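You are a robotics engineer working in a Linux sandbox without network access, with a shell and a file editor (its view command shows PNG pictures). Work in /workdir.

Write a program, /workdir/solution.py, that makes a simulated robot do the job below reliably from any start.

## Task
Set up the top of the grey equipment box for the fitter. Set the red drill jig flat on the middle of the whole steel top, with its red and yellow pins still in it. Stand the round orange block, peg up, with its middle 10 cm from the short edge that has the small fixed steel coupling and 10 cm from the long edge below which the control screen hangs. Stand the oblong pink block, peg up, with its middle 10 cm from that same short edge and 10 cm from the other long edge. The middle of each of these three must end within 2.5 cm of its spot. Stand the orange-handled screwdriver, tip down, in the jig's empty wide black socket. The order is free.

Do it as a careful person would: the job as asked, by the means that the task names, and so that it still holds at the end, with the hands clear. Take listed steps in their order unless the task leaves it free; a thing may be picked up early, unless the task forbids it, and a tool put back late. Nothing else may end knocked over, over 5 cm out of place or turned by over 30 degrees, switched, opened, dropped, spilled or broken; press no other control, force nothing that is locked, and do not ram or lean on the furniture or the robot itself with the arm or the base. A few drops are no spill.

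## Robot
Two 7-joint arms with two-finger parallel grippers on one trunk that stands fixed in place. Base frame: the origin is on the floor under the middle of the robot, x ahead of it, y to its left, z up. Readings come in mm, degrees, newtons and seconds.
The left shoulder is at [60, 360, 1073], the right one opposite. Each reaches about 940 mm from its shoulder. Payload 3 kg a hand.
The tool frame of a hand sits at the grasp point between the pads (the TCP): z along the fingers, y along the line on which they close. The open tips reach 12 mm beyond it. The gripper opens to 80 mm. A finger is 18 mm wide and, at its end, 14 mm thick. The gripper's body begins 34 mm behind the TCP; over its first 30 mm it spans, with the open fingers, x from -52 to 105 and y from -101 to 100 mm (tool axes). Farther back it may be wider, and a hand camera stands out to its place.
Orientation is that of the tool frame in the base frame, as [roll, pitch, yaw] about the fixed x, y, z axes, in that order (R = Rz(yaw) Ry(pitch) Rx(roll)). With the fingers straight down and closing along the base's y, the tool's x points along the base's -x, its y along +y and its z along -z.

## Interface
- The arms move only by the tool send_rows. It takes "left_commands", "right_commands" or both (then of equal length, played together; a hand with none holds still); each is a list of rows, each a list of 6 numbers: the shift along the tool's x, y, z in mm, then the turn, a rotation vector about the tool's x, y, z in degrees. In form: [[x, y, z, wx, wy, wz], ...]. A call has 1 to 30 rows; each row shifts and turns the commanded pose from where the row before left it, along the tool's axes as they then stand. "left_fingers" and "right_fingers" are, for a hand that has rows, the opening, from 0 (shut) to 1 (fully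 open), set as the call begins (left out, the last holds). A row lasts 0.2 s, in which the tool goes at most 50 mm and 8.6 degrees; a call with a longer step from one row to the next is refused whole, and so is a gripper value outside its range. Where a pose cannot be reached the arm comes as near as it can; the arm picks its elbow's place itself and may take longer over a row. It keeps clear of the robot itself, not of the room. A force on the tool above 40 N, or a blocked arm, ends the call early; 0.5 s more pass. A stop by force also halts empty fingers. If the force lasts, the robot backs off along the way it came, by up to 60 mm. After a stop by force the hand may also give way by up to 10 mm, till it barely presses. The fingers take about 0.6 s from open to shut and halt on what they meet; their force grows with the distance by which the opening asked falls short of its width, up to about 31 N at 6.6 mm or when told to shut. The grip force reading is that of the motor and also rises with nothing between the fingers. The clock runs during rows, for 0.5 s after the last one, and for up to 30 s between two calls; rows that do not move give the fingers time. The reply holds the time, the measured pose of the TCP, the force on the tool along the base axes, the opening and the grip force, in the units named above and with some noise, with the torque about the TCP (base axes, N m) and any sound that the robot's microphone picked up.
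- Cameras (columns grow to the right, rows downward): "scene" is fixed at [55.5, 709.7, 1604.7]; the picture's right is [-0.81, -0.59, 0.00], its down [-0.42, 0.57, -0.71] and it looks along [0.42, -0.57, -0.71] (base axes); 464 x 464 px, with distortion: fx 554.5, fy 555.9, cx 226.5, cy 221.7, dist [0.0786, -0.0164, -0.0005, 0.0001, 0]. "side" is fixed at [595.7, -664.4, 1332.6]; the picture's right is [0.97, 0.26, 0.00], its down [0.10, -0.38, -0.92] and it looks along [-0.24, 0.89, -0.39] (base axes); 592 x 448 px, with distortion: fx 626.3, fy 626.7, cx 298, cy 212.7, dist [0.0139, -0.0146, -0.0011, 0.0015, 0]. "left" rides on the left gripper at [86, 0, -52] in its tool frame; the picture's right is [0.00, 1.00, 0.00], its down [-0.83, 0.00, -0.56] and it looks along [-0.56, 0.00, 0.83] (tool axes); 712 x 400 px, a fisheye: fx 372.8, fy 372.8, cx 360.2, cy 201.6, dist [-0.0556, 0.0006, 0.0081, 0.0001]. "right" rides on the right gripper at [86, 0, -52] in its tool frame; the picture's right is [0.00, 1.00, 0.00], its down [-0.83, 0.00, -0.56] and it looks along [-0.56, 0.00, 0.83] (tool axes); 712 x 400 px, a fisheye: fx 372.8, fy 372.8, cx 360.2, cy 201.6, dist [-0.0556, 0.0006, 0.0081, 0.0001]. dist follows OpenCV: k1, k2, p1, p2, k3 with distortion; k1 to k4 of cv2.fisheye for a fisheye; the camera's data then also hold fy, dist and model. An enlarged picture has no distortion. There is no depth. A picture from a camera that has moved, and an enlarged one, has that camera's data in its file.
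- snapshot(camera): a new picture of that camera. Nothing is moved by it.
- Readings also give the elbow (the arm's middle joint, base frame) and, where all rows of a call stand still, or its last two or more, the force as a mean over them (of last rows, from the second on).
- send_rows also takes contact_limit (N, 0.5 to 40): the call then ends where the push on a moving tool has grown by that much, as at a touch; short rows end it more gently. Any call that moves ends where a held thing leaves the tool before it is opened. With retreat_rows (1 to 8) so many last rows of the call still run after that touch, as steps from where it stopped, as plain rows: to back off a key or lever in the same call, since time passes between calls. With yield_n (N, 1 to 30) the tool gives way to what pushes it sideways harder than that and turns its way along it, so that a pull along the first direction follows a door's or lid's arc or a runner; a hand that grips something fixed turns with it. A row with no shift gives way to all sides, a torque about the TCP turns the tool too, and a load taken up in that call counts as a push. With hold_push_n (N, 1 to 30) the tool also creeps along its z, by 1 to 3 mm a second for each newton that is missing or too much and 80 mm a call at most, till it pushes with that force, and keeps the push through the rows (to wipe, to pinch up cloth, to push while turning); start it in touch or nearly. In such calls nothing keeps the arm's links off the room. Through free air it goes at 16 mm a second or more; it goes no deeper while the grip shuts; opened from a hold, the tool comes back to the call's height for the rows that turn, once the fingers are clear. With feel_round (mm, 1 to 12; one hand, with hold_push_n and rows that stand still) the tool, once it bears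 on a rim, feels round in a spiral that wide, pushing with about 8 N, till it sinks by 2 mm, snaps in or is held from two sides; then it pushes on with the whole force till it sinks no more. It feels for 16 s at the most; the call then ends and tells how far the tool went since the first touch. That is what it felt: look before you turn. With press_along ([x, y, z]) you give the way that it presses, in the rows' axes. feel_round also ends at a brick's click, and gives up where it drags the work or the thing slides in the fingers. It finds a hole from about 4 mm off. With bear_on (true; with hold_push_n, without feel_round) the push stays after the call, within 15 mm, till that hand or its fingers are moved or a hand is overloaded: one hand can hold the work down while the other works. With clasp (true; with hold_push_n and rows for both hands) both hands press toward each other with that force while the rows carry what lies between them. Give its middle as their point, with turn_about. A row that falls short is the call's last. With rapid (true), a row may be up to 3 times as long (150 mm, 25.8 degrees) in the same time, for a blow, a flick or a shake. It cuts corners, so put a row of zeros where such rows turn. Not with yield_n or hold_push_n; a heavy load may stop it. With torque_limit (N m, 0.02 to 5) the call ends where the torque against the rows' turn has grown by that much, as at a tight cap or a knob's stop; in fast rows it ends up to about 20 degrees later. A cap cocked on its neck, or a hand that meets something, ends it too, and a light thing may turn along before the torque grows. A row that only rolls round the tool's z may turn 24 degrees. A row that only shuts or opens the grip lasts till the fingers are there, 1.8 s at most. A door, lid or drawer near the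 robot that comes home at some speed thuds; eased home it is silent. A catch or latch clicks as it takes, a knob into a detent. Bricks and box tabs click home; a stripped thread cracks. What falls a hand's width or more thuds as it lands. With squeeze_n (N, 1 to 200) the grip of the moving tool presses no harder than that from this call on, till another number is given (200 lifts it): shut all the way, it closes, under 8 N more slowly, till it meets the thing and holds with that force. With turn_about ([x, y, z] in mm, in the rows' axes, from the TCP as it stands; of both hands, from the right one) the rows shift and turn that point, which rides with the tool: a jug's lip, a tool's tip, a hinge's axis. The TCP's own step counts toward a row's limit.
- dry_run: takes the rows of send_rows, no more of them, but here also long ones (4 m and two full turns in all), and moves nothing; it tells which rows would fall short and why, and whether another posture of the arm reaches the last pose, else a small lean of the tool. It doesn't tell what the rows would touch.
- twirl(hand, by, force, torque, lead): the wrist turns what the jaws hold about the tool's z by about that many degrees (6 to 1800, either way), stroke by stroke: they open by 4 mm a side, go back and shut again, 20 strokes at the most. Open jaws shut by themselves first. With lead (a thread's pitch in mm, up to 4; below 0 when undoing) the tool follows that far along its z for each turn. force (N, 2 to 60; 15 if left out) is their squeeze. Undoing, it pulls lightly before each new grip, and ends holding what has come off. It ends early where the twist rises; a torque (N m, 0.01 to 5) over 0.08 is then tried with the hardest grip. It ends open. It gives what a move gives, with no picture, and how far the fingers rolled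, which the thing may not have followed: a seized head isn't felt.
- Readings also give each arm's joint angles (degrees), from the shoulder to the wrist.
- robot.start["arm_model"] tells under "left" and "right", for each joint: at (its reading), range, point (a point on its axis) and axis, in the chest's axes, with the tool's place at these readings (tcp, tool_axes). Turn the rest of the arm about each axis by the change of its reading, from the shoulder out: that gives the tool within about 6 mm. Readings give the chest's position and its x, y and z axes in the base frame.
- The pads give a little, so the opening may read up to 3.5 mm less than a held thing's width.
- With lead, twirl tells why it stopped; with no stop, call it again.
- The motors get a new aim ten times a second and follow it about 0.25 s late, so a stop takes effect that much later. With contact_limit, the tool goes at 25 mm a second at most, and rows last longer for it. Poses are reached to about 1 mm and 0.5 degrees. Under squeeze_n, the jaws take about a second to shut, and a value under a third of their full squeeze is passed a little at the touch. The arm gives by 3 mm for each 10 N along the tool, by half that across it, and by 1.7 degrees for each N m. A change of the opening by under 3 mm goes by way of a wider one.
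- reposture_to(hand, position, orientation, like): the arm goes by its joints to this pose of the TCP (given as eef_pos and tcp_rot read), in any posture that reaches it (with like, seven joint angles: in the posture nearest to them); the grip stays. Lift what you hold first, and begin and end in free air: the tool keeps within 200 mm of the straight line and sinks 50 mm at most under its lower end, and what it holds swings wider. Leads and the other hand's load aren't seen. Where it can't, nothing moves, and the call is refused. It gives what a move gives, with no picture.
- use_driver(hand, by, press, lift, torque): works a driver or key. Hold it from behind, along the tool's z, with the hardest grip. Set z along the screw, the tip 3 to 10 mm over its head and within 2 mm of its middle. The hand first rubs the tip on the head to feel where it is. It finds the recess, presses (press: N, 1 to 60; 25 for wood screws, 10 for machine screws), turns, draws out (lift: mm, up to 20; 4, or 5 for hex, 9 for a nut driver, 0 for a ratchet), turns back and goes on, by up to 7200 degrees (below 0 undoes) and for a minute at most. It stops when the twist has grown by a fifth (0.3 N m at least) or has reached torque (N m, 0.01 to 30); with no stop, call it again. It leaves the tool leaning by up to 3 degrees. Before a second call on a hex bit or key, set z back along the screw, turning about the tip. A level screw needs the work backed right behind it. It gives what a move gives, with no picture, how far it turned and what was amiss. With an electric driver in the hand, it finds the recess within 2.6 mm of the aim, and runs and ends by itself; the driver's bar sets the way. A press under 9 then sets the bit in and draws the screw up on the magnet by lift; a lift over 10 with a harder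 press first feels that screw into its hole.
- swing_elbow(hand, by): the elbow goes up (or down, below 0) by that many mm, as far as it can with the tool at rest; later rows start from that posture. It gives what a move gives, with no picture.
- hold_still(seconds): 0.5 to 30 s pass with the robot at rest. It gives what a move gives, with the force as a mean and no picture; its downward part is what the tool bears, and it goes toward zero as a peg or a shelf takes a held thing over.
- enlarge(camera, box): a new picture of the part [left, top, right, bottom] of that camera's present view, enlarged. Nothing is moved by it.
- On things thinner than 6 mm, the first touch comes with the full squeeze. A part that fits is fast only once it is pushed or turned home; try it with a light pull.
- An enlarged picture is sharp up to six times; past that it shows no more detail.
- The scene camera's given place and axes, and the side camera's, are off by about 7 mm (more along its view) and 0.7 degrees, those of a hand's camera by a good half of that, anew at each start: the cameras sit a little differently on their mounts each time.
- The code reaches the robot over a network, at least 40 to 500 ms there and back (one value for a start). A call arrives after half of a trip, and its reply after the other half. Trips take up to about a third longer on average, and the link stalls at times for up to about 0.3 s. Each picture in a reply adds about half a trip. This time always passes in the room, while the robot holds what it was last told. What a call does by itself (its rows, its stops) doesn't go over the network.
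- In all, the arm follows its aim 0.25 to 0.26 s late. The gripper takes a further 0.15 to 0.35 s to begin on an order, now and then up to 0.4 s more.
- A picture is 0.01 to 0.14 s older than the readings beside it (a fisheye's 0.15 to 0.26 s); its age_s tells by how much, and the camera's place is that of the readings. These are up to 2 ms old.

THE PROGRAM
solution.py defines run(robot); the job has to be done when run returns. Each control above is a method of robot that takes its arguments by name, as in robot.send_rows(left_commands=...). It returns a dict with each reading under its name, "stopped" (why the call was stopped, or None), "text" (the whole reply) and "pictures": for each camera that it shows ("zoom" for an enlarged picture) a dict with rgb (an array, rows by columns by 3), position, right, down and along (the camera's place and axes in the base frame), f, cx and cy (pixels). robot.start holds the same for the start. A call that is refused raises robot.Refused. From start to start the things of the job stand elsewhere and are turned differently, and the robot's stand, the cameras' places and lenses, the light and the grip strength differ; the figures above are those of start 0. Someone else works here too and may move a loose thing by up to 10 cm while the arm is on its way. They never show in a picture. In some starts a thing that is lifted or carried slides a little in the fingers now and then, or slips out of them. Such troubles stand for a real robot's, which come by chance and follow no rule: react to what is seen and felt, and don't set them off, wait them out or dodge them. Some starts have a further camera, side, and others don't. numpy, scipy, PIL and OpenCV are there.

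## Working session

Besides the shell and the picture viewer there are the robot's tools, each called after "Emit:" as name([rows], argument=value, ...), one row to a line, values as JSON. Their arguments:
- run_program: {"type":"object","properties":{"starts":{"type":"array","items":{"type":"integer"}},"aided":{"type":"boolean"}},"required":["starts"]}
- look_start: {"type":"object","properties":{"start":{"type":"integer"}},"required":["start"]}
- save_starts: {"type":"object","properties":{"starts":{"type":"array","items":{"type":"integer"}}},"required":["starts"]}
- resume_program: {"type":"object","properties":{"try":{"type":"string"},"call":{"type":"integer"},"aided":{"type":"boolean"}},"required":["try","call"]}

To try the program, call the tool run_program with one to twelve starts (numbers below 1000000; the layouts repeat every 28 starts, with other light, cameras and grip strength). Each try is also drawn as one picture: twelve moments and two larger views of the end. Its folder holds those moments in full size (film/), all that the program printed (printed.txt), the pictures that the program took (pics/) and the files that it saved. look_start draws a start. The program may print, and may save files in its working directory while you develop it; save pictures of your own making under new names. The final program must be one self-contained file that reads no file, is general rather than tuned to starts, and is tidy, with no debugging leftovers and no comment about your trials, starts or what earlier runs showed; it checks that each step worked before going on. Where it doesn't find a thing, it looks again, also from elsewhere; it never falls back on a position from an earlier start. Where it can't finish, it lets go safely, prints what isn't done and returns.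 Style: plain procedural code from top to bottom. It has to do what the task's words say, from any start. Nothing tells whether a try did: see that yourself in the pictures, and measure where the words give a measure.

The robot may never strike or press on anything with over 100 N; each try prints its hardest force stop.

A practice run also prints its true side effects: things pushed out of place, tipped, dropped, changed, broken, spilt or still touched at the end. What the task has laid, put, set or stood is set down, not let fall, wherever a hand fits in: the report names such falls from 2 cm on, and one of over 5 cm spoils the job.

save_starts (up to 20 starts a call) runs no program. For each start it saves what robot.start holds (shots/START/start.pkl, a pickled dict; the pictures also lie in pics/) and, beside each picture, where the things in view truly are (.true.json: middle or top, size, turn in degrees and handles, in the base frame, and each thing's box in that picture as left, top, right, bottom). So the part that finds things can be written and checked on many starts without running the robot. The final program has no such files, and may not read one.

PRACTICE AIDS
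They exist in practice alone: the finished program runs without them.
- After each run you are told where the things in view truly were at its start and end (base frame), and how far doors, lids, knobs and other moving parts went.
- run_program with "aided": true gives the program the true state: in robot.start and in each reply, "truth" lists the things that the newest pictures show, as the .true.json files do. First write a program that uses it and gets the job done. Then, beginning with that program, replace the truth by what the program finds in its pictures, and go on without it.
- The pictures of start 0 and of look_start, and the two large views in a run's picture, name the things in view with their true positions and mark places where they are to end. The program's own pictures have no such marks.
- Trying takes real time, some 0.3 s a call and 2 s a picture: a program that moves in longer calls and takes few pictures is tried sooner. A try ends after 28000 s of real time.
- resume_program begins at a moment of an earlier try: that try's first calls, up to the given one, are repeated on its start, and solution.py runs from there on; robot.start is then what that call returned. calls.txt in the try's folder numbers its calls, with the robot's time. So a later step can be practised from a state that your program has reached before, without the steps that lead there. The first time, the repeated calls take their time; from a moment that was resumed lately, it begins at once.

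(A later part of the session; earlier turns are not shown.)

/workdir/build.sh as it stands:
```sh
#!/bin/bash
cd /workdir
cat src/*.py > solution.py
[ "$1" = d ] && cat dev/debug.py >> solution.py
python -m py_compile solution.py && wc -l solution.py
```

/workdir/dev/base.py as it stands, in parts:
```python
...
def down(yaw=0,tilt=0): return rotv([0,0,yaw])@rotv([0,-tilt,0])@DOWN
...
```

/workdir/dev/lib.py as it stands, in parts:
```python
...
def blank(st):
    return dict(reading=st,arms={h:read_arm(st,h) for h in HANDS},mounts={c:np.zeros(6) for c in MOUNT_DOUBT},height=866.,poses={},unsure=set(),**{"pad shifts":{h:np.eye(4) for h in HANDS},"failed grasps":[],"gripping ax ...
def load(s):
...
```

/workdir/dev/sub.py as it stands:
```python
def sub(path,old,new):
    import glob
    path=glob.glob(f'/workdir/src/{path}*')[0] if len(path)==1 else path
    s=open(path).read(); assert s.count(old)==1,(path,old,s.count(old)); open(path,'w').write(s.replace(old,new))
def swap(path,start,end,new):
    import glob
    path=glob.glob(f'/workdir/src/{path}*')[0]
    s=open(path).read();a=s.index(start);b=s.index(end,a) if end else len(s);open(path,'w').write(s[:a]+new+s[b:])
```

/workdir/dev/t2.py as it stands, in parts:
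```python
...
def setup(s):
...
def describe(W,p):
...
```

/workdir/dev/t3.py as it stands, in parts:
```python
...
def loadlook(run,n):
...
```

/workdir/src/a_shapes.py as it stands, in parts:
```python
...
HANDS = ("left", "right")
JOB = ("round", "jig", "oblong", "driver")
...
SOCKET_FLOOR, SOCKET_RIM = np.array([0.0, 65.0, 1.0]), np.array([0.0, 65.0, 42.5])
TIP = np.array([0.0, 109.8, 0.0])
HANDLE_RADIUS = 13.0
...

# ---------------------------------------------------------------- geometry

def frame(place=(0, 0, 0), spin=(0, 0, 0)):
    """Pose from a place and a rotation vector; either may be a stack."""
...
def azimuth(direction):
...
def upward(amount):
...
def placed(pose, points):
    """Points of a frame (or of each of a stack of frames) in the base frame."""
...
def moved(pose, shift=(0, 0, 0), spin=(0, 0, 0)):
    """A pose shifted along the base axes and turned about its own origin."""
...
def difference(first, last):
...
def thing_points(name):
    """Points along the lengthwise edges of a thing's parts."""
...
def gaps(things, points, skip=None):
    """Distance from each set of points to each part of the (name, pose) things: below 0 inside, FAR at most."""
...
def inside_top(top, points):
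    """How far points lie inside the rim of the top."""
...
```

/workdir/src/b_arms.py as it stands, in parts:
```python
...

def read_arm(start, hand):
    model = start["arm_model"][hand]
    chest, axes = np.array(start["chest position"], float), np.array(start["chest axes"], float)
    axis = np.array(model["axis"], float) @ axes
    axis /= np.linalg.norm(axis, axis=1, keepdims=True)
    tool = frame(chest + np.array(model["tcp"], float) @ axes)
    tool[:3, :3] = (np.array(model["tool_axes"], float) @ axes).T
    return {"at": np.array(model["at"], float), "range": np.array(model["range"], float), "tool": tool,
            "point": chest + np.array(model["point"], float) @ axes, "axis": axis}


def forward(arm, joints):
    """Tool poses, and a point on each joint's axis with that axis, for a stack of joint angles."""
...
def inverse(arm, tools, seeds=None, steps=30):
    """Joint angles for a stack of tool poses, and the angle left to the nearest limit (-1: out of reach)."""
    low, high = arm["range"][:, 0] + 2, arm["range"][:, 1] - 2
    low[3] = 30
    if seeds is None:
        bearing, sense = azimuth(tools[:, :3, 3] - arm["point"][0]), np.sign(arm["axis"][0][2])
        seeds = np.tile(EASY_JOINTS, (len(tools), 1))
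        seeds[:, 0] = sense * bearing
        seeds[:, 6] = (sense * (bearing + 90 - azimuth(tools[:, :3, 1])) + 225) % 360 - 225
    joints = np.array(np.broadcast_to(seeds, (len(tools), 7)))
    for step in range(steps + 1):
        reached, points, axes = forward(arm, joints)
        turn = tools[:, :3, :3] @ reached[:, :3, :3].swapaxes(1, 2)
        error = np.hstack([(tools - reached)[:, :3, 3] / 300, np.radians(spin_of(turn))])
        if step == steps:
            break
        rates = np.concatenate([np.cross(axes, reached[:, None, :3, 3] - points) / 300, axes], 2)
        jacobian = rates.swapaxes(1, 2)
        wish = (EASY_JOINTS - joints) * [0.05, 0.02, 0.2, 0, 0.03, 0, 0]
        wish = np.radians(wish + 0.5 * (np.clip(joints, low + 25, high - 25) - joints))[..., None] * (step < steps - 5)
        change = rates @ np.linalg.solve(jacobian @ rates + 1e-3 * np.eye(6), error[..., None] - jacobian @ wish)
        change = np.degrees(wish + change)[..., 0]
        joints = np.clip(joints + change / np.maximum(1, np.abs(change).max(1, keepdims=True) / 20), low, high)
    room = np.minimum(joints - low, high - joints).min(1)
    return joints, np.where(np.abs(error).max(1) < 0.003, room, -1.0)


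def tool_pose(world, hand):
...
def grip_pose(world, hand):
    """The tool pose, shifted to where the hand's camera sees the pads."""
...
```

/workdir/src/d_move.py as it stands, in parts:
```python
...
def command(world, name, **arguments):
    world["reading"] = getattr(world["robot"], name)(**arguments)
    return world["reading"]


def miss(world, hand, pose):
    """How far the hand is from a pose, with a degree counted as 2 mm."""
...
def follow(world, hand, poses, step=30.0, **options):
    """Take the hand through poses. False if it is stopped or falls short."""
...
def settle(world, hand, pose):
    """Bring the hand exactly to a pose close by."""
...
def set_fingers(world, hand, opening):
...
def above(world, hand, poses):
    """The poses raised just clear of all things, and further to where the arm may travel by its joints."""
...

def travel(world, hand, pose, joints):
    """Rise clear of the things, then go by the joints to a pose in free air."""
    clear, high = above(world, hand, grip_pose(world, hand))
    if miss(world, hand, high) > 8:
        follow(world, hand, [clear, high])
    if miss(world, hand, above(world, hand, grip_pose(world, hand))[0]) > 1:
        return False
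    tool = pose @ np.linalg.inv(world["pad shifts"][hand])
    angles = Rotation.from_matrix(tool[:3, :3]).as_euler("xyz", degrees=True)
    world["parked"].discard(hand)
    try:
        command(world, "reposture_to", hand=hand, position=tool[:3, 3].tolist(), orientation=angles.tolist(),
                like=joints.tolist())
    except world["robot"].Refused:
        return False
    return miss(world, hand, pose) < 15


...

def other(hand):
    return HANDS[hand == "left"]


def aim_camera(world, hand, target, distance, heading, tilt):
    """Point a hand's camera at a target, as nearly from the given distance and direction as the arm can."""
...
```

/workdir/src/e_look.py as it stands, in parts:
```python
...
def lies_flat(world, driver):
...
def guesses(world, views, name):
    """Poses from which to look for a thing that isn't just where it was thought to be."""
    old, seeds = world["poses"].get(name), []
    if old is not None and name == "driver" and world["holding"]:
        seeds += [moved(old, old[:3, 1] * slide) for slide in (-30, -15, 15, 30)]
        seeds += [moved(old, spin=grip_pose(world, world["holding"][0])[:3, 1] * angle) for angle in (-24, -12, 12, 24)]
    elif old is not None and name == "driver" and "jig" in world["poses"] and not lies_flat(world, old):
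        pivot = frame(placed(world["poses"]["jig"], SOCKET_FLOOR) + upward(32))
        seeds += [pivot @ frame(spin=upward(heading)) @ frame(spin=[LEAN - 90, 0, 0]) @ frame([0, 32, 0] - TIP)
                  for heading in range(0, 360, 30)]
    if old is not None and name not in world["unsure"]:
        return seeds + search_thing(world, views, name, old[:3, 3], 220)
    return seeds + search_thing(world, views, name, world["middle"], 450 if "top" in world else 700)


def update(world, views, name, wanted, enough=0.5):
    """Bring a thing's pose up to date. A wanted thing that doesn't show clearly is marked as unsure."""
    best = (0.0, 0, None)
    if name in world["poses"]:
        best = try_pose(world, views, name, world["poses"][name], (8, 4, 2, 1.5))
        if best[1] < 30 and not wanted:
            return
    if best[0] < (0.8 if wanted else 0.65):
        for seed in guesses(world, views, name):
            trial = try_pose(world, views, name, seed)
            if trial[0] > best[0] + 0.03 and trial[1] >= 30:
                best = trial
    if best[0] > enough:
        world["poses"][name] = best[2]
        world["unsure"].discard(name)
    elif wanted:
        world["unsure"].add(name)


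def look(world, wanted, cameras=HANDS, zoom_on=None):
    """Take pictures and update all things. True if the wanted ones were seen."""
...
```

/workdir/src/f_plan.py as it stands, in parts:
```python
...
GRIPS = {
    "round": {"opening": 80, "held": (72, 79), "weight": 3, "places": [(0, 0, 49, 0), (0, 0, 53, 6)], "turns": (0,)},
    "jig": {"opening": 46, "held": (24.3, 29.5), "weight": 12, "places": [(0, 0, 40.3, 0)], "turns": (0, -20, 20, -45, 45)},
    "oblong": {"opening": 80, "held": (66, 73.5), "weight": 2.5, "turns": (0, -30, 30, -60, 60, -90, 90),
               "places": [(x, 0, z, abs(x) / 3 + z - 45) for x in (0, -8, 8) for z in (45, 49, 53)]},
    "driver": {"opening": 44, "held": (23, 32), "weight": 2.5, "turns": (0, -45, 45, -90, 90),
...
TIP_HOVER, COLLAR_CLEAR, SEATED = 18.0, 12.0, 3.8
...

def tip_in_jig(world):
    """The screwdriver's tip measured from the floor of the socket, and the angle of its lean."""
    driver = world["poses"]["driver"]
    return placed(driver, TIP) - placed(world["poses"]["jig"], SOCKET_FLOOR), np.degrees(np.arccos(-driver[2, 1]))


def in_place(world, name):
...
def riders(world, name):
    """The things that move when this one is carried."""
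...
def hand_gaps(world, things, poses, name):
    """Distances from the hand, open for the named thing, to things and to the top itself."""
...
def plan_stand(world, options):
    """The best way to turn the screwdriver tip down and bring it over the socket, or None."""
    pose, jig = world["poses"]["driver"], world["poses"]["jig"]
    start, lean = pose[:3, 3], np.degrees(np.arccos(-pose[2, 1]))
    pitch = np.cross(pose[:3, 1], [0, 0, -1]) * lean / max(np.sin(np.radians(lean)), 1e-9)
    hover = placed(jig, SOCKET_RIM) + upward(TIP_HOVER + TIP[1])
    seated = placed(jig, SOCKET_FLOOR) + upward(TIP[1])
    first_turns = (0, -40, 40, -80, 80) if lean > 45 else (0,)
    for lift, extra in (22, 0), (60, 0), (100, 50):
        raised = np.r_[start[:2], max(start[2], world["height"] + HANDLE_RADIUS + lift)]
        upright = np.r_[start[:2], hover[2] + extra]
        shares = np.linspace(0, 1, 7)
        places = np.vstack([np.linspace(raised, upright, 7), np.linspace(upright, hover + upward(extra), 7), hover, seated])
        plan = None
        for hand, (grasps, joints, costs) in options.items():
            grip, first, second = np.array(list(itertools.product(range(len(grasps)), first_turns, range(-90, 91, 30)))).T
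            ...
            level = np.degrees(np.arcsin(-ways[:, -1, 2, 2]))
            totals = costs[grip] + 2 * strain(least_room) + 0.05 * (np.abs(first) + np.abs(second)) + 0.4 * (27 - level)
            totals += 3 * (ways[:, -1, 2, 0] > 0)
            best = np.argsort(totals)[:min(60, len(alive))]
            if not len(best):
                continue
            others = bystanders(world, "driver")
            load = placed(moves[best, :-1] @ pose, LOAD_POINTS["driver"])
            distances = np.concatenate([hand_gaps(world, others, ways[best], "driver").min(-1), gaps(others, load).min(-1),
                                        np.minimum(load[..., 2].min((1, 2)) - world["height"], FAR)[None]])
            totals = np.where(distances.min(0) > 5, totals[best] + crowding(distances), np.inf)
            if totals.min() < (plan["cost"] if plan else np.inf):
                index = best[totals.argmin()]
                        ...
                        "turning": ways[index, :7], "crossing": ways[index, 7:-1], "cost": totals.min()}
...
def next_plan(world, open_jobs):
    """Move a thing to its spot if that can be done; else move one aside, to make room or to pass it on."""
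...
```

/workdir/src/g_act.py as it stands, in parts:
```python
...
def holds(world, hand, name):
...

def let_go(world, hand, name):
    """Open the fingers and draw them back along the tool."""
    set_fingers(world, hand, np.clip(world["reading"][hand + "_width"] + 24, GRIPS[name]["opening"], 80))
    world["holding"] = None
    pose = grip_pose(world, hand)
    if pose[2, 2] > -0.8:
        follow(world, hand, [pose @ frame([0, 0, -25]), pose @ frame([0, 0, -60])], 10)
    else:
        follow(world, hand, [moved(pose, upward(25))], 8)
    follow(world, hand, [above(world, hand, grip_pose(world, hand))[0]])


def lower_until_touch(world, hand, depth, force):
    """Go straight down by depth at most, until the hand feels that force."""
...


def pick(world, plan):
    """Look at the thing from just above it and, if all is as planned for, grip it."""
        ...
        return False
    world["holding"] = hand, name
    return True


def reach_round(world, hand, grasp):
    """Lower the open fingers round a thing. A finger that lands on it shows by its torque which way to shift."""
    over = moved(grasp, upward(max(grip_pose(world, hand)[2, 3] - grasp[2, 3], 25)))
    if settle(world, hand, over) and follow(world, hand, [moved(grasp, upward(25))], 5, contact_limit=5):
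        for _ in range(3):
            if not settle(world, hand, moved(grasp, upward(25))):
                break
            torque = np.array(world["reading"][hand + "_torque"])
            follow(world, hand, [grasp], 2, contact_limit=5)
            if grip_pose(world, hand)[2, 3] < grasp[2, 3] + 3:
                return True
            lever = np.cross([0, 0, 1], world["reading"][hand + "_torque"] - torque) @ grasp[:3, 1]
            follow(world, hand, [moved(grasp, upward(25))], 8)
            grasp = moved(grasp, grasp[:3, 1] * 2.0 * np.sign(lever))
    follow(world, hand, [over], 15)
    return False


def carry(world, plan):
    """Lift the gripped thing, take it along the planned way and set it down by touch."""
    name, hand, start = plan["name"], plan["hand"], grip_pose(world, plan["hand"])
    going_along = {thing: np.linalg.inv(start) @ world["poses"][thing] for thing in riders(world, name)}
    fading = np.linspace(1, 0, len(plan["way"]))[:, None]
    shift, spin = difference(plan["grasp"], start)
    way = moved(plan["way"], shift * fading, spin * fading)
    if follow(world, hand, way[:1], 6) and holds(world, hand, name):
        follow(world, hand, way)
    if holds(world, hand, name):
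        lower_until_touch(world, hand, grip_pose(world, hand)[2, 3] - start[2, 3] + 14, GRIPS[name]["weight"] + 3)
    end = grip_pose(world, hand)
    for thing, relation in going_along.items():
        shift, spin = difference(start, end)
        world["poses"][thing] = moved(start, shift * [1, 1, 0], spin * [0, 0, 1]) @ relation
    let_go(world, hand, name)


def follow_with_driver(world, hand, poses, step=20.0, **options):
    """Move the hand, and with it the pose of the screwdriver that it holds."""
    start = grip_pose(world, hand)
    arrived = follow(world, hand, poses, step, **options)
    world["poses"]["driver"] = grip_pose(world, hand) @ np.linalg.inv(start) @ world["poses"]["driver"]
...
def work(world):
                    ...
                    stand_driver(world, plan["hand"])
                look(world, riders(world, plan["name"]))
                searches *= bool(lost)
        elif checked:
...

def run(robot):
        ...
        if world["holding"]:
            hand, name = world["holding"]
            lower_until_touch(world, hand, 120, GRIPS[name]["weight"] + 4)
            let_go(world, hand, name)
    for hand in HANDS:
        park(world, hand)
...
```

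Emit:
resume_program(try="012_start57", call=118)

```text
start 57: the program ran to its end; ended at 217 s after 5 calls; force stops 0; side effects: torque driver is still touched; picture: runs/013_start57/film.png
truly, at the start (base frame, mm): drill jig middle [664.0, 393.0, 887.0], turned 0.0 degrees; equipment box top top [554.0, 293.0, 866.0], turned 0.0 degrees; round locating nest middle [380.0, 613.0, 907.0], turned 0.0 degrees; oblong locating nest middle [719.0, 618.0, 907.0], turned 1.0 degrees; torque driver middle [404.0, 343.0, 879.0], turned 0.0 degrees; jig's bush socket top [664.0, 458.0, 867.0], turned 0.0 degrees; coupling dust cap middle [550.0, 38.0, 909.0], turned 0.0 degrees; red locating pin middle [664.0, 328.0, 919.0], turned 0.0 degrees; sealed kit pack middle [545.0, 608.0, 906.0], turned 1.0 degrees; pendant stop button middle [311.0, 223.0, 803.0], slid to 0.0 (shut 0.0, open 5.0); pendant power switch middle [311.0, 403.0, 795.0], turned to 90.0 degrees (shut 0.0, open 90.0); sealed kit pack middle [543.0, 608.0, 879.0], turned 0.0 degrees; yellow locating pin middle [664.0, 393.0, 911.0], turned 0.0 degrees
truly, at the end (base frame, mm): drill jig middle [561.0, 341.0, 887.0], turned 0.0 degrees; equipment box top top [554.0, 293.0, 866.0], turned 0.0 degrees; round locating nest middle [431.0, 103.0, 907.0], turned 5.0 degrees; oblong locating nest middle [682.0, 102.0, 907.0], turned 1.0 degrees; torque driver middle [396.0, 321.0, 979.0], turned 60.0 degrees; jig's bush socket top [561.0, 406.0, 867.0], turned 0.0 degrees; red locating pin middle [561.0, 276.0, 919.0], turned 0.0 degrees; yellow locating pin middle [561.0, 341.0, 911.0], turned 21.0 degrees; pendant stop button middle [311.0, 223.0, 803.0], slid to 0.0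 (shut 0.0, open 5.0); pendant power switch middle [311.0, 403.0, 795.0], turned to 90.0 degrees (shut 0.0, open 90.0); coupling dust cap middle [550.0, 38.0, 909.0], turned 0.0 degrees; sealed kit pack middle [545.0, 608.0, 906.0], turned 1.0 degrees; cordless control pendant middle [308.0, 313.0, 675.0], turned -90.0 degrees; sealed kit pack middle [543.0, 608.0, 879.0], turned 0.0 degrees
truly, parts that move: pendant stop button slides from 0 (shut) to 5 (open) mm: 0 at the start, 0 to 0 on the way, 0 at the end; pendant power switch turns from 0 (shut) to 90 (open) degrees: 90 at the start, 90 to 90 on the way, 90 at the end; emergency stop button slides from 0 (shut) to 6 (open) mm: 0 at the start, 0 to 0 on the way, 0 at the end; antenna turns from 0 (shut) to 180 (open) degrees: 0 at the start, 0 to 0 on the way, 0 at the end; equipment box isolator turns from 0 (shut) to 90 (open) degrees: 90 at the start, 90 to 90 on the way, 90 at the end; blue reset button slides from 0 (shut) to 3 (open) mm: -0 at the start, -0 to -0 on the way, -0 at the end; equipment box door turns from 0 (shut) to 110 (open) degrees: 0 at the start, 0 to 0 on the way, 0 at the end
{'stopped': None, 'text': 'right hand would fall short: row 6, 7, 8, 9, 10, 11, 12 (row 6: the arm would meet the other arm; short by 14.0 mm and 14.0 degrees; another posture of the arm reaches the last pose)', 'right hand would fall short': 'row 6, 7, 8, 9, 10, 11, 12 (row 6: the arm would meet the other arm; short by 14.0 mm and 14.0 degrees; another posture of the arm reaches the last pose)', 'pictures': 0}
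every row is in reach
clock: 214.8
left_eef_pos: [419.6, 599.1, 1266.1]
left_tcp_rot: [179.9, 5.1, 118.0]
left_ft_force: [0.1, -0.3, 0.0]
left_torque: [0.02, 0.0, 0.0]
left_width: 79.9
left_gripper_force: 0.0
left_joint angles: [-24.9, -21.9, -8.8, 112.6, 1.8, 89.4, -95.0]
left_elbow: [15.5, 357.0, 1398.3]
right_eef_pos: [399.3, 318.7, 1003.4]
right_tcp_rot: [-179.3, -40.4, -30.6]
right_ft_force: [-1.0, 0.3, -2.4]
right_torque: [0.02, -0.01, 0.0]
right_width: 29.4
right_gripper_force: 25.7
right_joint angles: [59.2, 55.1, 28.6, 52.1, -60.9, 93.8, -64.7]
right_elbow: [177.5, -82.1, 1192.7]
right hand out of reach, approached as far as the arm can: row 20 (row 20: the arm would meet the other arm; short by 5.0 mm and 5.0 degrees)
right joints allow a turn about the tool's z of: [10.0, -140.0]
chest position: [0.1, 0.1, 1072.9]
chest axes: [[1.0, 0.0, 0.0], [0.0, 1.0, 0.0], [0.0, 0.0, 1.0]]
[0.0, -40.5, -34.9, 118.8, -16.8, 95.7, -91.8] [-93.4, 406.3, 1358.0]
every row is in reach
```

```bash
cd /workdir; export OMP_NUM_THREADS=1 OPENBLAS_NUM_THREADS=1; grep -n "look" runs/012_start57/log.txt | sed -n '60,80p' | cut -c1-60; cat > /tmp/s.py <<'EOF'
exec(open('dev/t3.py').read().split("if __name__")[0])
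import re
n=[int(re.search(r'look (\d+)',l)[1]) for l in open('runs/012_start57/log.txt') if 'look' in l and int(l[1:].split('s')[0]) in range(749,754)]
for k in [17]+n:
    W,V,T=loadlook('012_start57',k);h='right'
    joints = np.array([W["reading"][h + "_joint angles"]], float)
    plan = plan_stand(W, {h: (grip_pose(W, h)[None], joints, np.zeros(1))})
    q=joints;print(k,W['reading']['left_joint angles'])
    for p in [*plan['turning'],*plan['crossing'][:3]]:
        q,room=inverse(W['arms'][h],p[None],q);P=forward(W['arms'][h],q)[1][0]
        print(q[0].round(),room.round(),P[5].round(),P[6].round(),np.linalg.norm(P[5,:2]-[60,360]).round(),azimuth(p[:3,2]).round())
EOF
python /tmp/s.py
```

```text
340:[584s/1072]   look 69 ['driver'] True jig:0.70/459 oblon
344:[598s/1086]   look 70 ['driver'] True jig:0.94/226 oblon
347:[604s/1097]   look 71 ['driver'] True jig:0.94/225 oblon
350:[620s/1111]   look 72 ['driver'] True jig:0.63/20 oblong
353:[627s/1119]   look 73 ['driver'] True jig:0.94/225 oblon
356:[632s/1128]   look 74 ['driver'] True jig:0.94/224 oblon
359:[646s/1140]   look 75 ['driver'] True jig:0.63/20 oblong
365:[652s/1156]   look 76 ['driver'] True jig:0.68/438 oblon
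372:[657s/1167]   look 77 ['driver'] True jig:0.67/460 oblon
379:[662s/1179]   look 78 ['driver'] True jig:0.66/460 oblon
386:[666s/1190]   look 79 ['driver'] True jig:0.67/460 oblon
393:[671s/1201]   look 80 ['driver'] True jig:0.70/460 oblon
400:[675s/1213]   look 81 ['driver'] True jig:0.66/460 oblon
407:[680s/1226]   look 82 ['driver'] True jig:0.70/460 oblon
414:[685s/1239]   look 83 ['driver'] True jig:0.66/460 oblon
417:[698s/1252]   look 84 ['driver'] True jig:0.94/222 oblon
420:[704s/1262]   look 85 ['driver'] True jig:0.93/224 oblon
423:[720s/1276]   look 86 ['driver'] True jig:0.66/22 oblong
427:[728s/1286]   look 87 ['driver'] True jig:0.94/217 oblon
430:[736s/1296]   look 88 ['driver'] True jig:0.93/209 oblon
433:[752s/1309]   look 89 ['driver'] True jig:0.55/23 oblong
17 [-24.6, -21.9, -8.9, 112.6, 1.7, 89.3, -94.9]
[ 51.  40.  13.  94.  12.  24. -41.] [55.] [ 348.  166. 1062.] [405. 274. 997.] 347.0 90.0
[ 54.  43.  10.  79.   2.  49. -43.] [49.] [ 370.  204. 1119.] [ 409.  301. 1028.] 347.0 103.0
[ 59.  49.   7.  61.  -9.  72. -50.] [31.] [ 364.  251. 1161.] [ 401.  327. 1051.] 323.0 -62.0
[ 66.  58.   3.  43. -19.  88. -60.] [13.] [ 329.  290. 1183.] [ 382.  346. 1068.] 278.0 -50.0
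[ 71.  57.   2.  43. -33.  91. -69.] [13.] [ 282.  307. 1185.] [ 357.  354. 1078.] 229.0 -37.0
[ 72.  49.   4.  60. -51.  84. -70.] [30.] [ 243.  298. 1175.] [ 331.  350. 1082.] 194.0 -23.0
[ 72.  41.   6.  76. -70.  77. -67.] [46.] [ 219.  269. 1161.] [ 311.  335. 1081.] 183.0 -10.0
[ 72.  41.   6.  76. -71.  77. -67.] [46.] [ 219.  269. 1161.] [ 311.  335. 1081.] 183.0 -10.0
[ 70.  42.   5.  75. -73.  71. -70.] [45.] [ 244.  266. 1157.] [ 333.  341. 1081.] 207.0 -5.0
[ 69.  43.   4.  73. -74.  64. -73.] [43.] [ 271.  263. 1153.] [ 355.  347. 1081.] 233.0 0.0
89 [-24.3, -21.9, -9.2, 112.6, 1.6, 89.3, -94.8]
[ 44.  43.  21.  90.  10.  31. -55.] [54.] [ 374.  168. 1070.] [422. 276. 997.] 369.0 103.0
[ 54.  45.  10.  75.   3.  54. -58.] [45.] [ 384.  208. 1123.] [ 420.  302. 1028.] 357.0 117.0
[ 59.  49.   7.  61.  -9.  71. -63.] [31.] [ 367.  249. 1160.] [ 406.  325. 1051.] 327.0 -48.0
[ 64.  52.   6.  55. -22.  79. -71.] [25.] [ 329.  276. 1179.] [ 383.  339. 1068.] 282.0 -36.0
[ 67.  47.   5.  62. -38.  77. -75.] [32.] [ 287.  279. 1180.] [ 357.  342. 1078.] 241.0 -23.0
[ 68.  40.   6.  75. -57.  69. -74.] [45.] [ 256.  259. 1171.] [ 333.  331. 1082.] 221.0 -10.0
[ 68.  34.   7.  88. -79.  62. -67.] [58.] [ 243.  226. 1160.] [ 317.  312. 1081.] 227.0 4.0
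[ 67.  34.   7.  88. -79.  62. -67.] [58.] [ 243.  226. 1160.] [ 317.  312. 1081.] 227.0 4.0
[ 66.  35.   6.  86. -81.  55. -70.] [56.] [ 271.  224. 1157.] [ 340.  318. 1081.] 251.0 9.0
[ 64.  37.   5.  83. -83.  49. -72.] [53.] [ 301.  223. 1153.] [ 363.  324. 1081.] 278.0 14.0
```

```bash
cd /workdir; python - <<'EOF'
exec(open('dev/sub.py').read())
# clearance from the other arm
sub('b','''    return {"at": np.array(model["at"], float), "range": np.array(model["range"], float), "tool": tool,
            "point": chest + np.array(model["point"], float) @ axes, "axis": axis}''','''    return {"at": np.array(model["at"], float), "range": np.array(model["range"], float), "tool": tool,
            "point": chest + np.array(model["point"], float) @ axes, "axis": axis,
            "other shoulder": chest + np.array(start["arm_model"][other(hand)]["point"][0], float) @ axes}''')
sub('b','''def read_arm(start, hand):''','''def other(hand):
    return HANDS[hand == "left"]


def read_arm(start, hand):''')
sub('d','''def other(hand):
    return HANDS[hand == "left"]


''','')
sub('b','''    """Joint angles for a stack of tool poses, and the angle left to the nearest limit (-1: out of reach)."""''',
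'''    """Joint angles for a stack of tool poses, and the room left to joint limits and the other arm (below 0: none)."""''')
sub('b','''    room = np.minimum(joints - low, high - joints).min(1)
''','''    apart = np.linalg.norm((points[:, 5] - arm["other shoulder"])[:, :2], axis=1)
    room = np.minimum(np.minimum(joints - low, high - joints).min(1), (apart - 235) / 2)
''')
# held things ride with the hand
sub('d','''    world["reading"] = getattr(world["robot"], name)(**arguments)
    return world["reading"]
''','''    """Call one of the robot's controls. The poses of things in a hand go along with it."""
    hand, load = world["holding"] or (HANDS[0], ())
    before = tool_pose(world, hand)
    world["reading"] = getattr(world["robot"], name)(**arguments)
    for thing in load:
        world["poses"][thing] = tool_pose(world, hand) @ np.linalg.inv(before) @ world["poses"][thing]
    return world["reading"]
''')
sub('d','''def travel(world, hand, pose, joints):''','''def drawn_back(poses):
    """Where the hand goes first on letting go: straight up, or back and up if it lies on its side."""
    return moved(poses, upward(30) - 48 * poses[..., :3, 2] * (poses[..., 2:3, 2] > -0.8))


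def travel(world, hand, pose, joints):''')
sub('e','''        if best[1] < 30 and not wanted:''','''        if not wanted and best[1] < (80 if best[0] > 0.5 else 30):''')
sub('f','''    start, lean = pose[:3, 3], np.degrees(np.arccos(-pose[2, 1]))
    pitch = np.cross(pose[:3, 1], [0, 0, -1]) * lean / max(np.sin(np.radians(lean)), 1e-9)
''','''    start, pitch = pose[:3, 3], turn_tip_down(pose)
''')
sub('f','if lean > 45 else (0,)','if np.linalg.norm(pitch) > 45 else (0,)')
sub('f','''def tip_in_jig(world):
    """The screwdriver's tip measured from the floor of the socket, and the angle of its lean."""
    driver = world["poses"]["driver"]
    return placed(driver, TIP) - placed(world["poses"]["jig"], SOCKET_FLOOR), np.degrees(np.arccos(-driver[2, 1]))
''','''def turn_tip_down(driver):
    """The rotation vector that would bring the screwdriver upright."""
    axis = np.cross(driver[:3, 1], [0, 0, -1])
    sine = max(np.linalg.norm(axis), 1e-9)
    return axis / sine * np.degrees(np.arctan2(sine, -driver[2, 1]))


def tip_in_jig(world):
    """The screwdriver's tip measured from the floor of the socket, and the angle of its lean."""
    driver = world["poses"]["driver"]
    return placed(driver, TIP) - placed(world["poses"]["jig"], SOCKET_FLOOR), np.linalg.norm(turn_tip_down(driver))
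''')
sub('f','''            distances = np.concatenate([hand_gaps(world, others, ways[best], "driver").min(-1), gaps(others, load).min(-1),
''','''            hands = np.concatenate([ways[best], drawn_back(ways[best, -1:])], 1)
            distances = np.concatenate([hand_gaps(world, others, hands, "driver").min(-1), gaps(others, load).min(-1),
''')
swap('g','def let_go','def lower_until_touch','''def let_go(world, hand, name):
    """Open the fingers and take the hand clear."""
    world["holding"] = None
    set_fingers(world, hand, np.clip(world["reading"][hand + "_width"] + 24, GRIPS[name]["opening"], 80))
    pose = drawn_back(grip_pose(world, hand))
    follow(world, hand, [pose], 8)
    follow(world, hand, [above(world, hand, pose)[0]])


''')
sub('g','''    world["holding"] = hand, name
''','''    world["holding"] = hand, riders(world, name)
''')
swap('g','def reach_round','# ------------------','''def reach_round(world, hand, grasp):
    """Lower the open fingers round a thing, slowly at the end. If they meet something, rise again."""
    over, near = (moved(grasp, upward(rise)) for rise in (max(grip_pose(world, hand)[2, 3] - grasp[2, 3], 25), 25))
    if settle(world, hand, over) and follow(world, hand, [near], 5, contact_limit=5) and settle(world, hand, near):
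        follow(world, hand, [grasp], 2, contact_limit=5)
    if miss(world, hand, grasp) < 6:
        return True
    follow(world, hand, [over], 15)
    return False


def set_down(world, hand, name, depth):
    """Lower a thing until the top takes its weight, let go and look where it is."""
    if holds(world, hand, name):
        follow(world, hand, [moved(grip_pose(world, hand), upward(-depth - 14))], 2, contact_limit=GRIPS[name]["weight"] + 3)
    pose, load = world["poses"][name], world["holding"][1]
    place = [*pose[:2, 3], world["height"] + HANDLE_RADIUS * (name == "driver")]
    world["poses"][name] = frame(place, upward(azimuth(pose[:3, 1]) - 90))
    let_go(world, hand, name)
    look(world, load)


def carry(world, plan):
    """Lift the gripped thing, take it along the planned way and set it down."""
    name, hand, start = plan["name"], plan["hand"], grip_pose(world, plan["hand"])
    fading = np.linspace(1, 0, len(plan["way"]))[:, None]
    shift, spin = difference(plan["grasp"], start)
    way = moved(plan["way"], shift * fading, spin * fading)
    if not (follow(world, hand, way[:1], 6) and holds(world, hand, name) and follow(world, hand, way)):
        world["failed grasps"].append(start)
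    set_down(world, hand, name, grip_pose(world, hand)[2, 3] - start[2, 3])


def watch_driver(world, hand):
    """See how the screwdriver sits in the fingers and where the jig is. True if it is still held."""
    if holds(world, hand, "driver"):
        look(world, ["driver"], world["cameras"], placed(world["poses"]["driver"], TIP * 0.6))
    return holds(world, hand, "driver") and "driver" not in world["unsure"]


def seat_driver(world, hand):
    """Lower the tip into the socket, trying round about where the collar lands on the rim. True once it is in."""
    driver, floor = world["poses"]["driver"], placed(world["poses"]["jig"], SOCKET_FLOOR)
    seated = frame(floor + upward(TIP[1]), turn_tip_down(driver)) @ frame(-driver[:3, 3]) @ grip_pose(world, hand)
    hover, low = moved(seated, SOCKET_RIM - SOCKET_FLOOR + upward(TIP_HOVER)), moved(seated, upward(COLLAR_CLEAR))
    rings = [(0, 0), *((3, angle) for angle in range(0, 360, 60)), *((5.5, angle) for angle in range(0, 360, 36))]
    if settle(world, hand, hover) and follow(world, hand, [low], 3, contact_limit=4):
        for radius, angle in rings:
            pose = moved(low, placed(frame(spin=upward(angle)), [radius, 0, 0]))
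            settle(world, hand, pose)
            follow(world, hand, [moved(pose, upward(-COLLAR_CLEAR - 5))], 1.5, contact_limit=4)
            if tip_in_jig(world)[0][2] > SEATED and angle == 0 and not watch_driver(world, hand):
                break
            if not holds(world, hand, "driver"):
                break
            if tip_in_jig(world)[0][2] < SEATED:
                return True
            follow(world, hand, [pose], 4)
    if holds(world, hand, "driver"):
        follow(world, hand, [moved(grip_pose(world, hand), upward(hover[2, 3] - grip_pose(world, hand)[2, 3]))], 8)
    return False


def stand_driver(world, hand):
    """Turn the gripped screwdriver tip down and stand it in the socket; failing that, lay it back."""
    start, passed = grip_pose(world, hand), []
    going = look(world, ["driver"], [hand])
    for _ in range(6):
        if not going:
            break
        tip, lean = tip_in_jig(world)
        if np.linalg.norm(tip[:2]) < 10 and lean < 5:
            if seat_driver(world, hand):
                let_go(world, hand, "driver")
                return
        else:
            joints = np.array([world["reading"][hand + "_joint angles"]], float)
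            plan = plan_stand(world, {hand: (grip_pose(world, hand)[None], joints, np.zeros(1))})
            if not plan:
                break
            way = plan["turning"] if lean > 45 else plan["crossing"]
            passed.append(way[0])
            if not follow(world, hand, way, 20):
                break
            passed += list(way[1:])
        going = watch_driver(world, hand)
    world["failed grasps"].append(start)
    if holds(world, hand, "driver") and passed:
        follow(world, hand, passed[::-1], 20)
    set_down(world, hand, "driver", grip_pose(world, hand)[2, 3] - start[2, 3])


''')
swap('g','def lower_until_touch','def pick','')
sub('g','''                look(world, riders(world, plan["name"]))
''','')
sub('g','''            hand, name = world["holding"]
            lower_until_touch(world, hand, 120, GRIPS[name]["weight"] + 4)
            let_go(world, hand, name)
''','''            hand, load = world["holding"]
            set_down(world, hand, load[0], 120)
''')
EOF
export OMP_NUM_THREADS=1 OPENBLAS_NUM_THREADS=1; sed -i 's/"failed grasps":\[\],"gripping axis":np.array(\[1.,0,0\])/"failed grasps":[],"holding":None/' dev/lib.py; cat > dev/t2all.sh <<'EOF'
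#!/bin/bash
export OMP_NUM_THREADS=1 OPENBLAS_NUM_THREADS=1; cd /workdir
python dev/t2.py $(seq 0 13) > /tmp/t2a.txt &  python dev/t2.py $(seq 14 27) > /tmp/t2b.txt; wait; cat /tmp/t2a.txt /tmp/t2b.txt > /tmp/t2.txt
EOF
chmod +x dev/t2all.sh; dev/t2all.sh; sed -E 's/ [0-9]+s//g; s/ turn-?0//g; s/ lift9//g; s/ len[0-9]+//g; s/ z[0-9]+//g; s/ t0//g' /tmp/t2.txt
```

```text
426 144 {'round': 144, 'jig': 242, 'oblong': 144, 'driver': 83, 'room for the hand': 108}
0 [479. 160.] round:l h0 c18 | jig:r h45 c22 | oblong:r h-179 t10 c26 turn-60 | driver:l h-90 t27 c17 az90 lev27 camUP
1 [554. 343.] round:l h0 c22 | jig:l h-45 c22 | oblong:l h1 c15 | driver:l h-90 t-27 c37 az-130 lev27 camDN
2 [554.  27.] round:r h0 c20 | jig:l h-45 c22 | oblong:l h1 t20 c31 turn-30 | driver:l h-90 t-20 c20 az-130 lev20 camDN
3 [504.  16.] round:r h-180 t10 c26 | jig:l h-45 c22 | oblong:l h1 t10 c18 | driver:l h-90 t-27 c20 az-130 lev27 camDN
4 [554. 344.] round:l h0 c22 | jig:l h-45 c22 | oblong:l h1 c15 | driver:l h-90 t-27 c37 az-130 lev27 camDN
5 [618.  90.] round:l h-180 c22 | jig:l h-45 c22 | oblong:l h1 t20 c32 turn-30 | driver:l h-90 t-20 c19 az-90 lev20 camDN
6 [554. 317.] round:l h0 c23 | jig:l h-45 c22 | oblong:l h1 c15 | driver:l h-90 t-27 c34 az-130 lev27 camDN
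7 [489.  90.] round:r h0 t-10 c27 | jig:l h-45 c22 | oblong:l h1 c15 | driver:r h90 t20 c24 az-10 lev20 camUP
8 [604. 247.] round:l h0 c21 | jig:l h-45 c22 | oblong:l h1 c15 | driver:l h-90 t-20 c22 az-90 lev20 camDN
9 [604. 195.] round:l h0 c22 | jig:l h-45 c22 | oblong:l h1 c16 | driver:l h-90 t-20 c20 az-90 lev20 camDN
10 [554.  56.] round:r h-180 c20 | jig:l h-45 c22 | oblong:l h1 t10 c20 turn-30 | driver:r h90 t27 c19 az-50 lev27 camUP
11 [478.  90.] round:r h0 t-10 c29 | jig:l h-45 c22 | oblong:l h1 c15 | driver:r h90 t20 c24 az-10 lev20 camUP
12 [554. 216.] round:l h0 t-10 c27 | jig:l h-45 c22 | oblong:l h1 c15 | driver:r h90 t27 c25 az-10 lev27 camUP
13 [554. 136.] round:l h-180 t10 c29 | jig:l h-45 c22 | oblong:l h1 c15 | driver:r h90 t27 c21 az-10 lev27 camUP
426 144 {'round': 144, 'jig': 242, 'oblong': 144, 'driver': 83, 'room for the hand': 108}
14 [539.  90.] round:r h-180 c21 | jig:l h-45 c22 | oblong:l h1 t10 c16 | driver:r h90 t27 c21 az-10 lev27 camUP
15 [554. 170.] round:l h-180 t10 c29 | jig:l h-45 c22 | oblong:l h1 c15 | driver:r h90 t27 c21 az-10 lev27 camUP
16 [604. 226.] round:l h0 c21 | jig:l h-45 c22 | oblong:l h1 c15 | driver:l h-90 t-20 c21 az-90 lev20 camDN
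17 [604. -67.] round:r h-180 c19 | jig:l h-45 c22 | oblong:l h1 c38 ->[145.  55.] | oblong:r h1 c13 | driver:l h-90 t-20 c18 az-90 lev20 camDN
18 [689.  90.] round:l h0 c18 | jig:l h-45 c22 | oblong:l h1 t10 c49 lift21 turn-30 ->[  45. -165.] | oblong:r h-29 c13 | driver:l h-90 t-20 c18 az-90 lev20 camDN
19 [604. 237.] round:l h0 c21 | jig:l h-45 c22 | oblong:l h1 c15 | driver:l h-90 t-20 c21 az-90 lev20 camDN
20 [711.  90.] round:l h0 c18 | jig:l h-60 t27 c24 | oblong:l h1 t10 c47 lift21 ->[ -35. -165.] | oblong:r h1 t10 c16 | driver:l h-90 t-20 c18 az-90 lev20 camDN
21 [504. -77.] round:r h0 t-10 c29 | jig:l h-45 c22 | oblong:r h1 t20 c29 | driver:l h-90 t-20 c18 az-90 lev20 camDN
22 [584.  90.] round:r h-165 t-10 c25 | jig:l h-45 c22 | oblong:l h1 t10 c20 turn-30 | driver:l h-90 t-27 c20 az-130 lev27 camDN
23 [752.  90.] round:l h0 c18 | jig:l h-60 t27 c24 | oblong:l h1 t20 c93 lift68 ->[ -55. -145.] | oblong:r h1 t20 c29 lift21 | driver:l h-90 t-20 c18 az-90 lev20 camDN
24 [554. 316.] round:l h0 c23 | jig:l h-45 c22 | oblong:l h1 c15 | driver:l h-90 t-27 c34 az-130 lev27 camDN
25 [507.  90.] round:r h-15 t-10 c25 | jig:l h-45 c22 | oblong:l h1 c15 | driver:r h90 t20 c23 az-60 lev20 camUP
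26 [554.  28.] round:r h-180 c20 | jig:l h-45 c22 | oblong:l h1 t20 c31 turn-30 | driver:l h-90 t-20 c20 az-130 lev20 camDN
27 [554. 278.] round:l h0 c25 | jig:l h-45 c22 | oblong:l h1 c15 | driver:l h-90 t-27 c31 az-130 lev27 camDN
```

```bash
cd /workdir; python - <<'EOF'
exec(open('dev/sub.py').read())
sub('e','''    elif old is not None and name == "driver" and "jig" in world["poses"] and not lies_flat(world, old):''','''    elif name == "driver" and "jig" in world["poses"] and "top" in world:''')
sub('g','''    if not (follow(world, hand, way[:1], 6) and holds(world, hand, name) and follow(world, hand, way)):
''','''    arrived = follow(world, hand, way[:1], 6) and holds(world, hand, name) and follow(world, hand, way)
    if holds(world, hand, name) and not arrived:
''')
sub('g','''    world["failed grasps"].append(start)
    if holds(world, hand, "driver") and passed:
        follow(world, hand, passed[::-1], 20)
''','''    if holds(world, hand, "driver"):
        world["failed grasps"].append(start)
        follow(world, hand, passed[::-1], 20)
''')
EOF
cat > dev/t4.py <<'EOF'
exec(open('dev/t2.py').read().split("if __name__")[0])
def perturb(W,n,rng):
    for _ in range(200):
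        a=rng.uniform(0,2*np.pi);d=rng.uniform(30,100)
        p=moved(W['poses'][n],[d*np.cos(a),d*np.sin(a),0],[0,0,rng.uniform(-25,25)])
        pts=placed(p,thing_points(n))
        if inside_top(W['top'],pts).min()>5 and gaps([(k,v) for k,v in W['poses'].items() if k!=n],pts).min()>3:
            W['poses'][n]=p;return f"MOVE {n} {placed(np.linalg.inv(W['top']),p[:3,3])[:2].round()} {azimuth(p[:3,0])-azimuth(W['top'][:3,0]):.0f}"
    return 'nomove'
def sim(seed):
    rng=np.random.default_rng(seed);s=seed%28;W=setup(s);stage=rng.integers(4);o=[]
    for k in range(12):
        jobs=[n for n in JOB if not in_place(W,n)]
        if not jobs:break
        p=next_plan(W,jobs)
        if k==stage and p:
            o.append(perturb(W,p['name'] if rng.random()<.75 else rng.choice([*JOB,'packs']),rng));continue
        if not p:o.append('FAIL '+str(jobs));break
        n=p['name'];o.append(describe(W,p))
        if 'way' in p:
            m=frame([0,0,p['grasp'][2,3]-p['way'][0][2,3]])@p['way'][-1]@np.linalg.inv(p['grasp'])
            for r in riders(W,n):W['poses'][r]=m@W['poses'][r]
            if not in_place(W,n):o[-1]+=' ->'+str(placed(np.linalg.inv(W['top']),W['poses'][n][:3,3])[:2].round())
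        else:W['poses'][n]=frame([0,0,-59.5])@p['crossing'][-1]@np.linalg.inv(p['grasp'])@W['poses'][n]
    else:o.append('FAIL loop')
    print(seed,s,W['middle'][:2].round(),' | '.join(o),flush=True)
if __name__=='__main__':
    for seed in map(int,sys.argv[1:]):sim(seed)
EOF
export OMP_NUM_THREADS=1 OPENBLAS_NUM_THREADS=1; nohup nice python dev/t4.py $(seq 0 139) > /tmp/t4a.txt 2>&1 &
cd /workdir; ./build.sh d
```

```text
1424 solution.py
```

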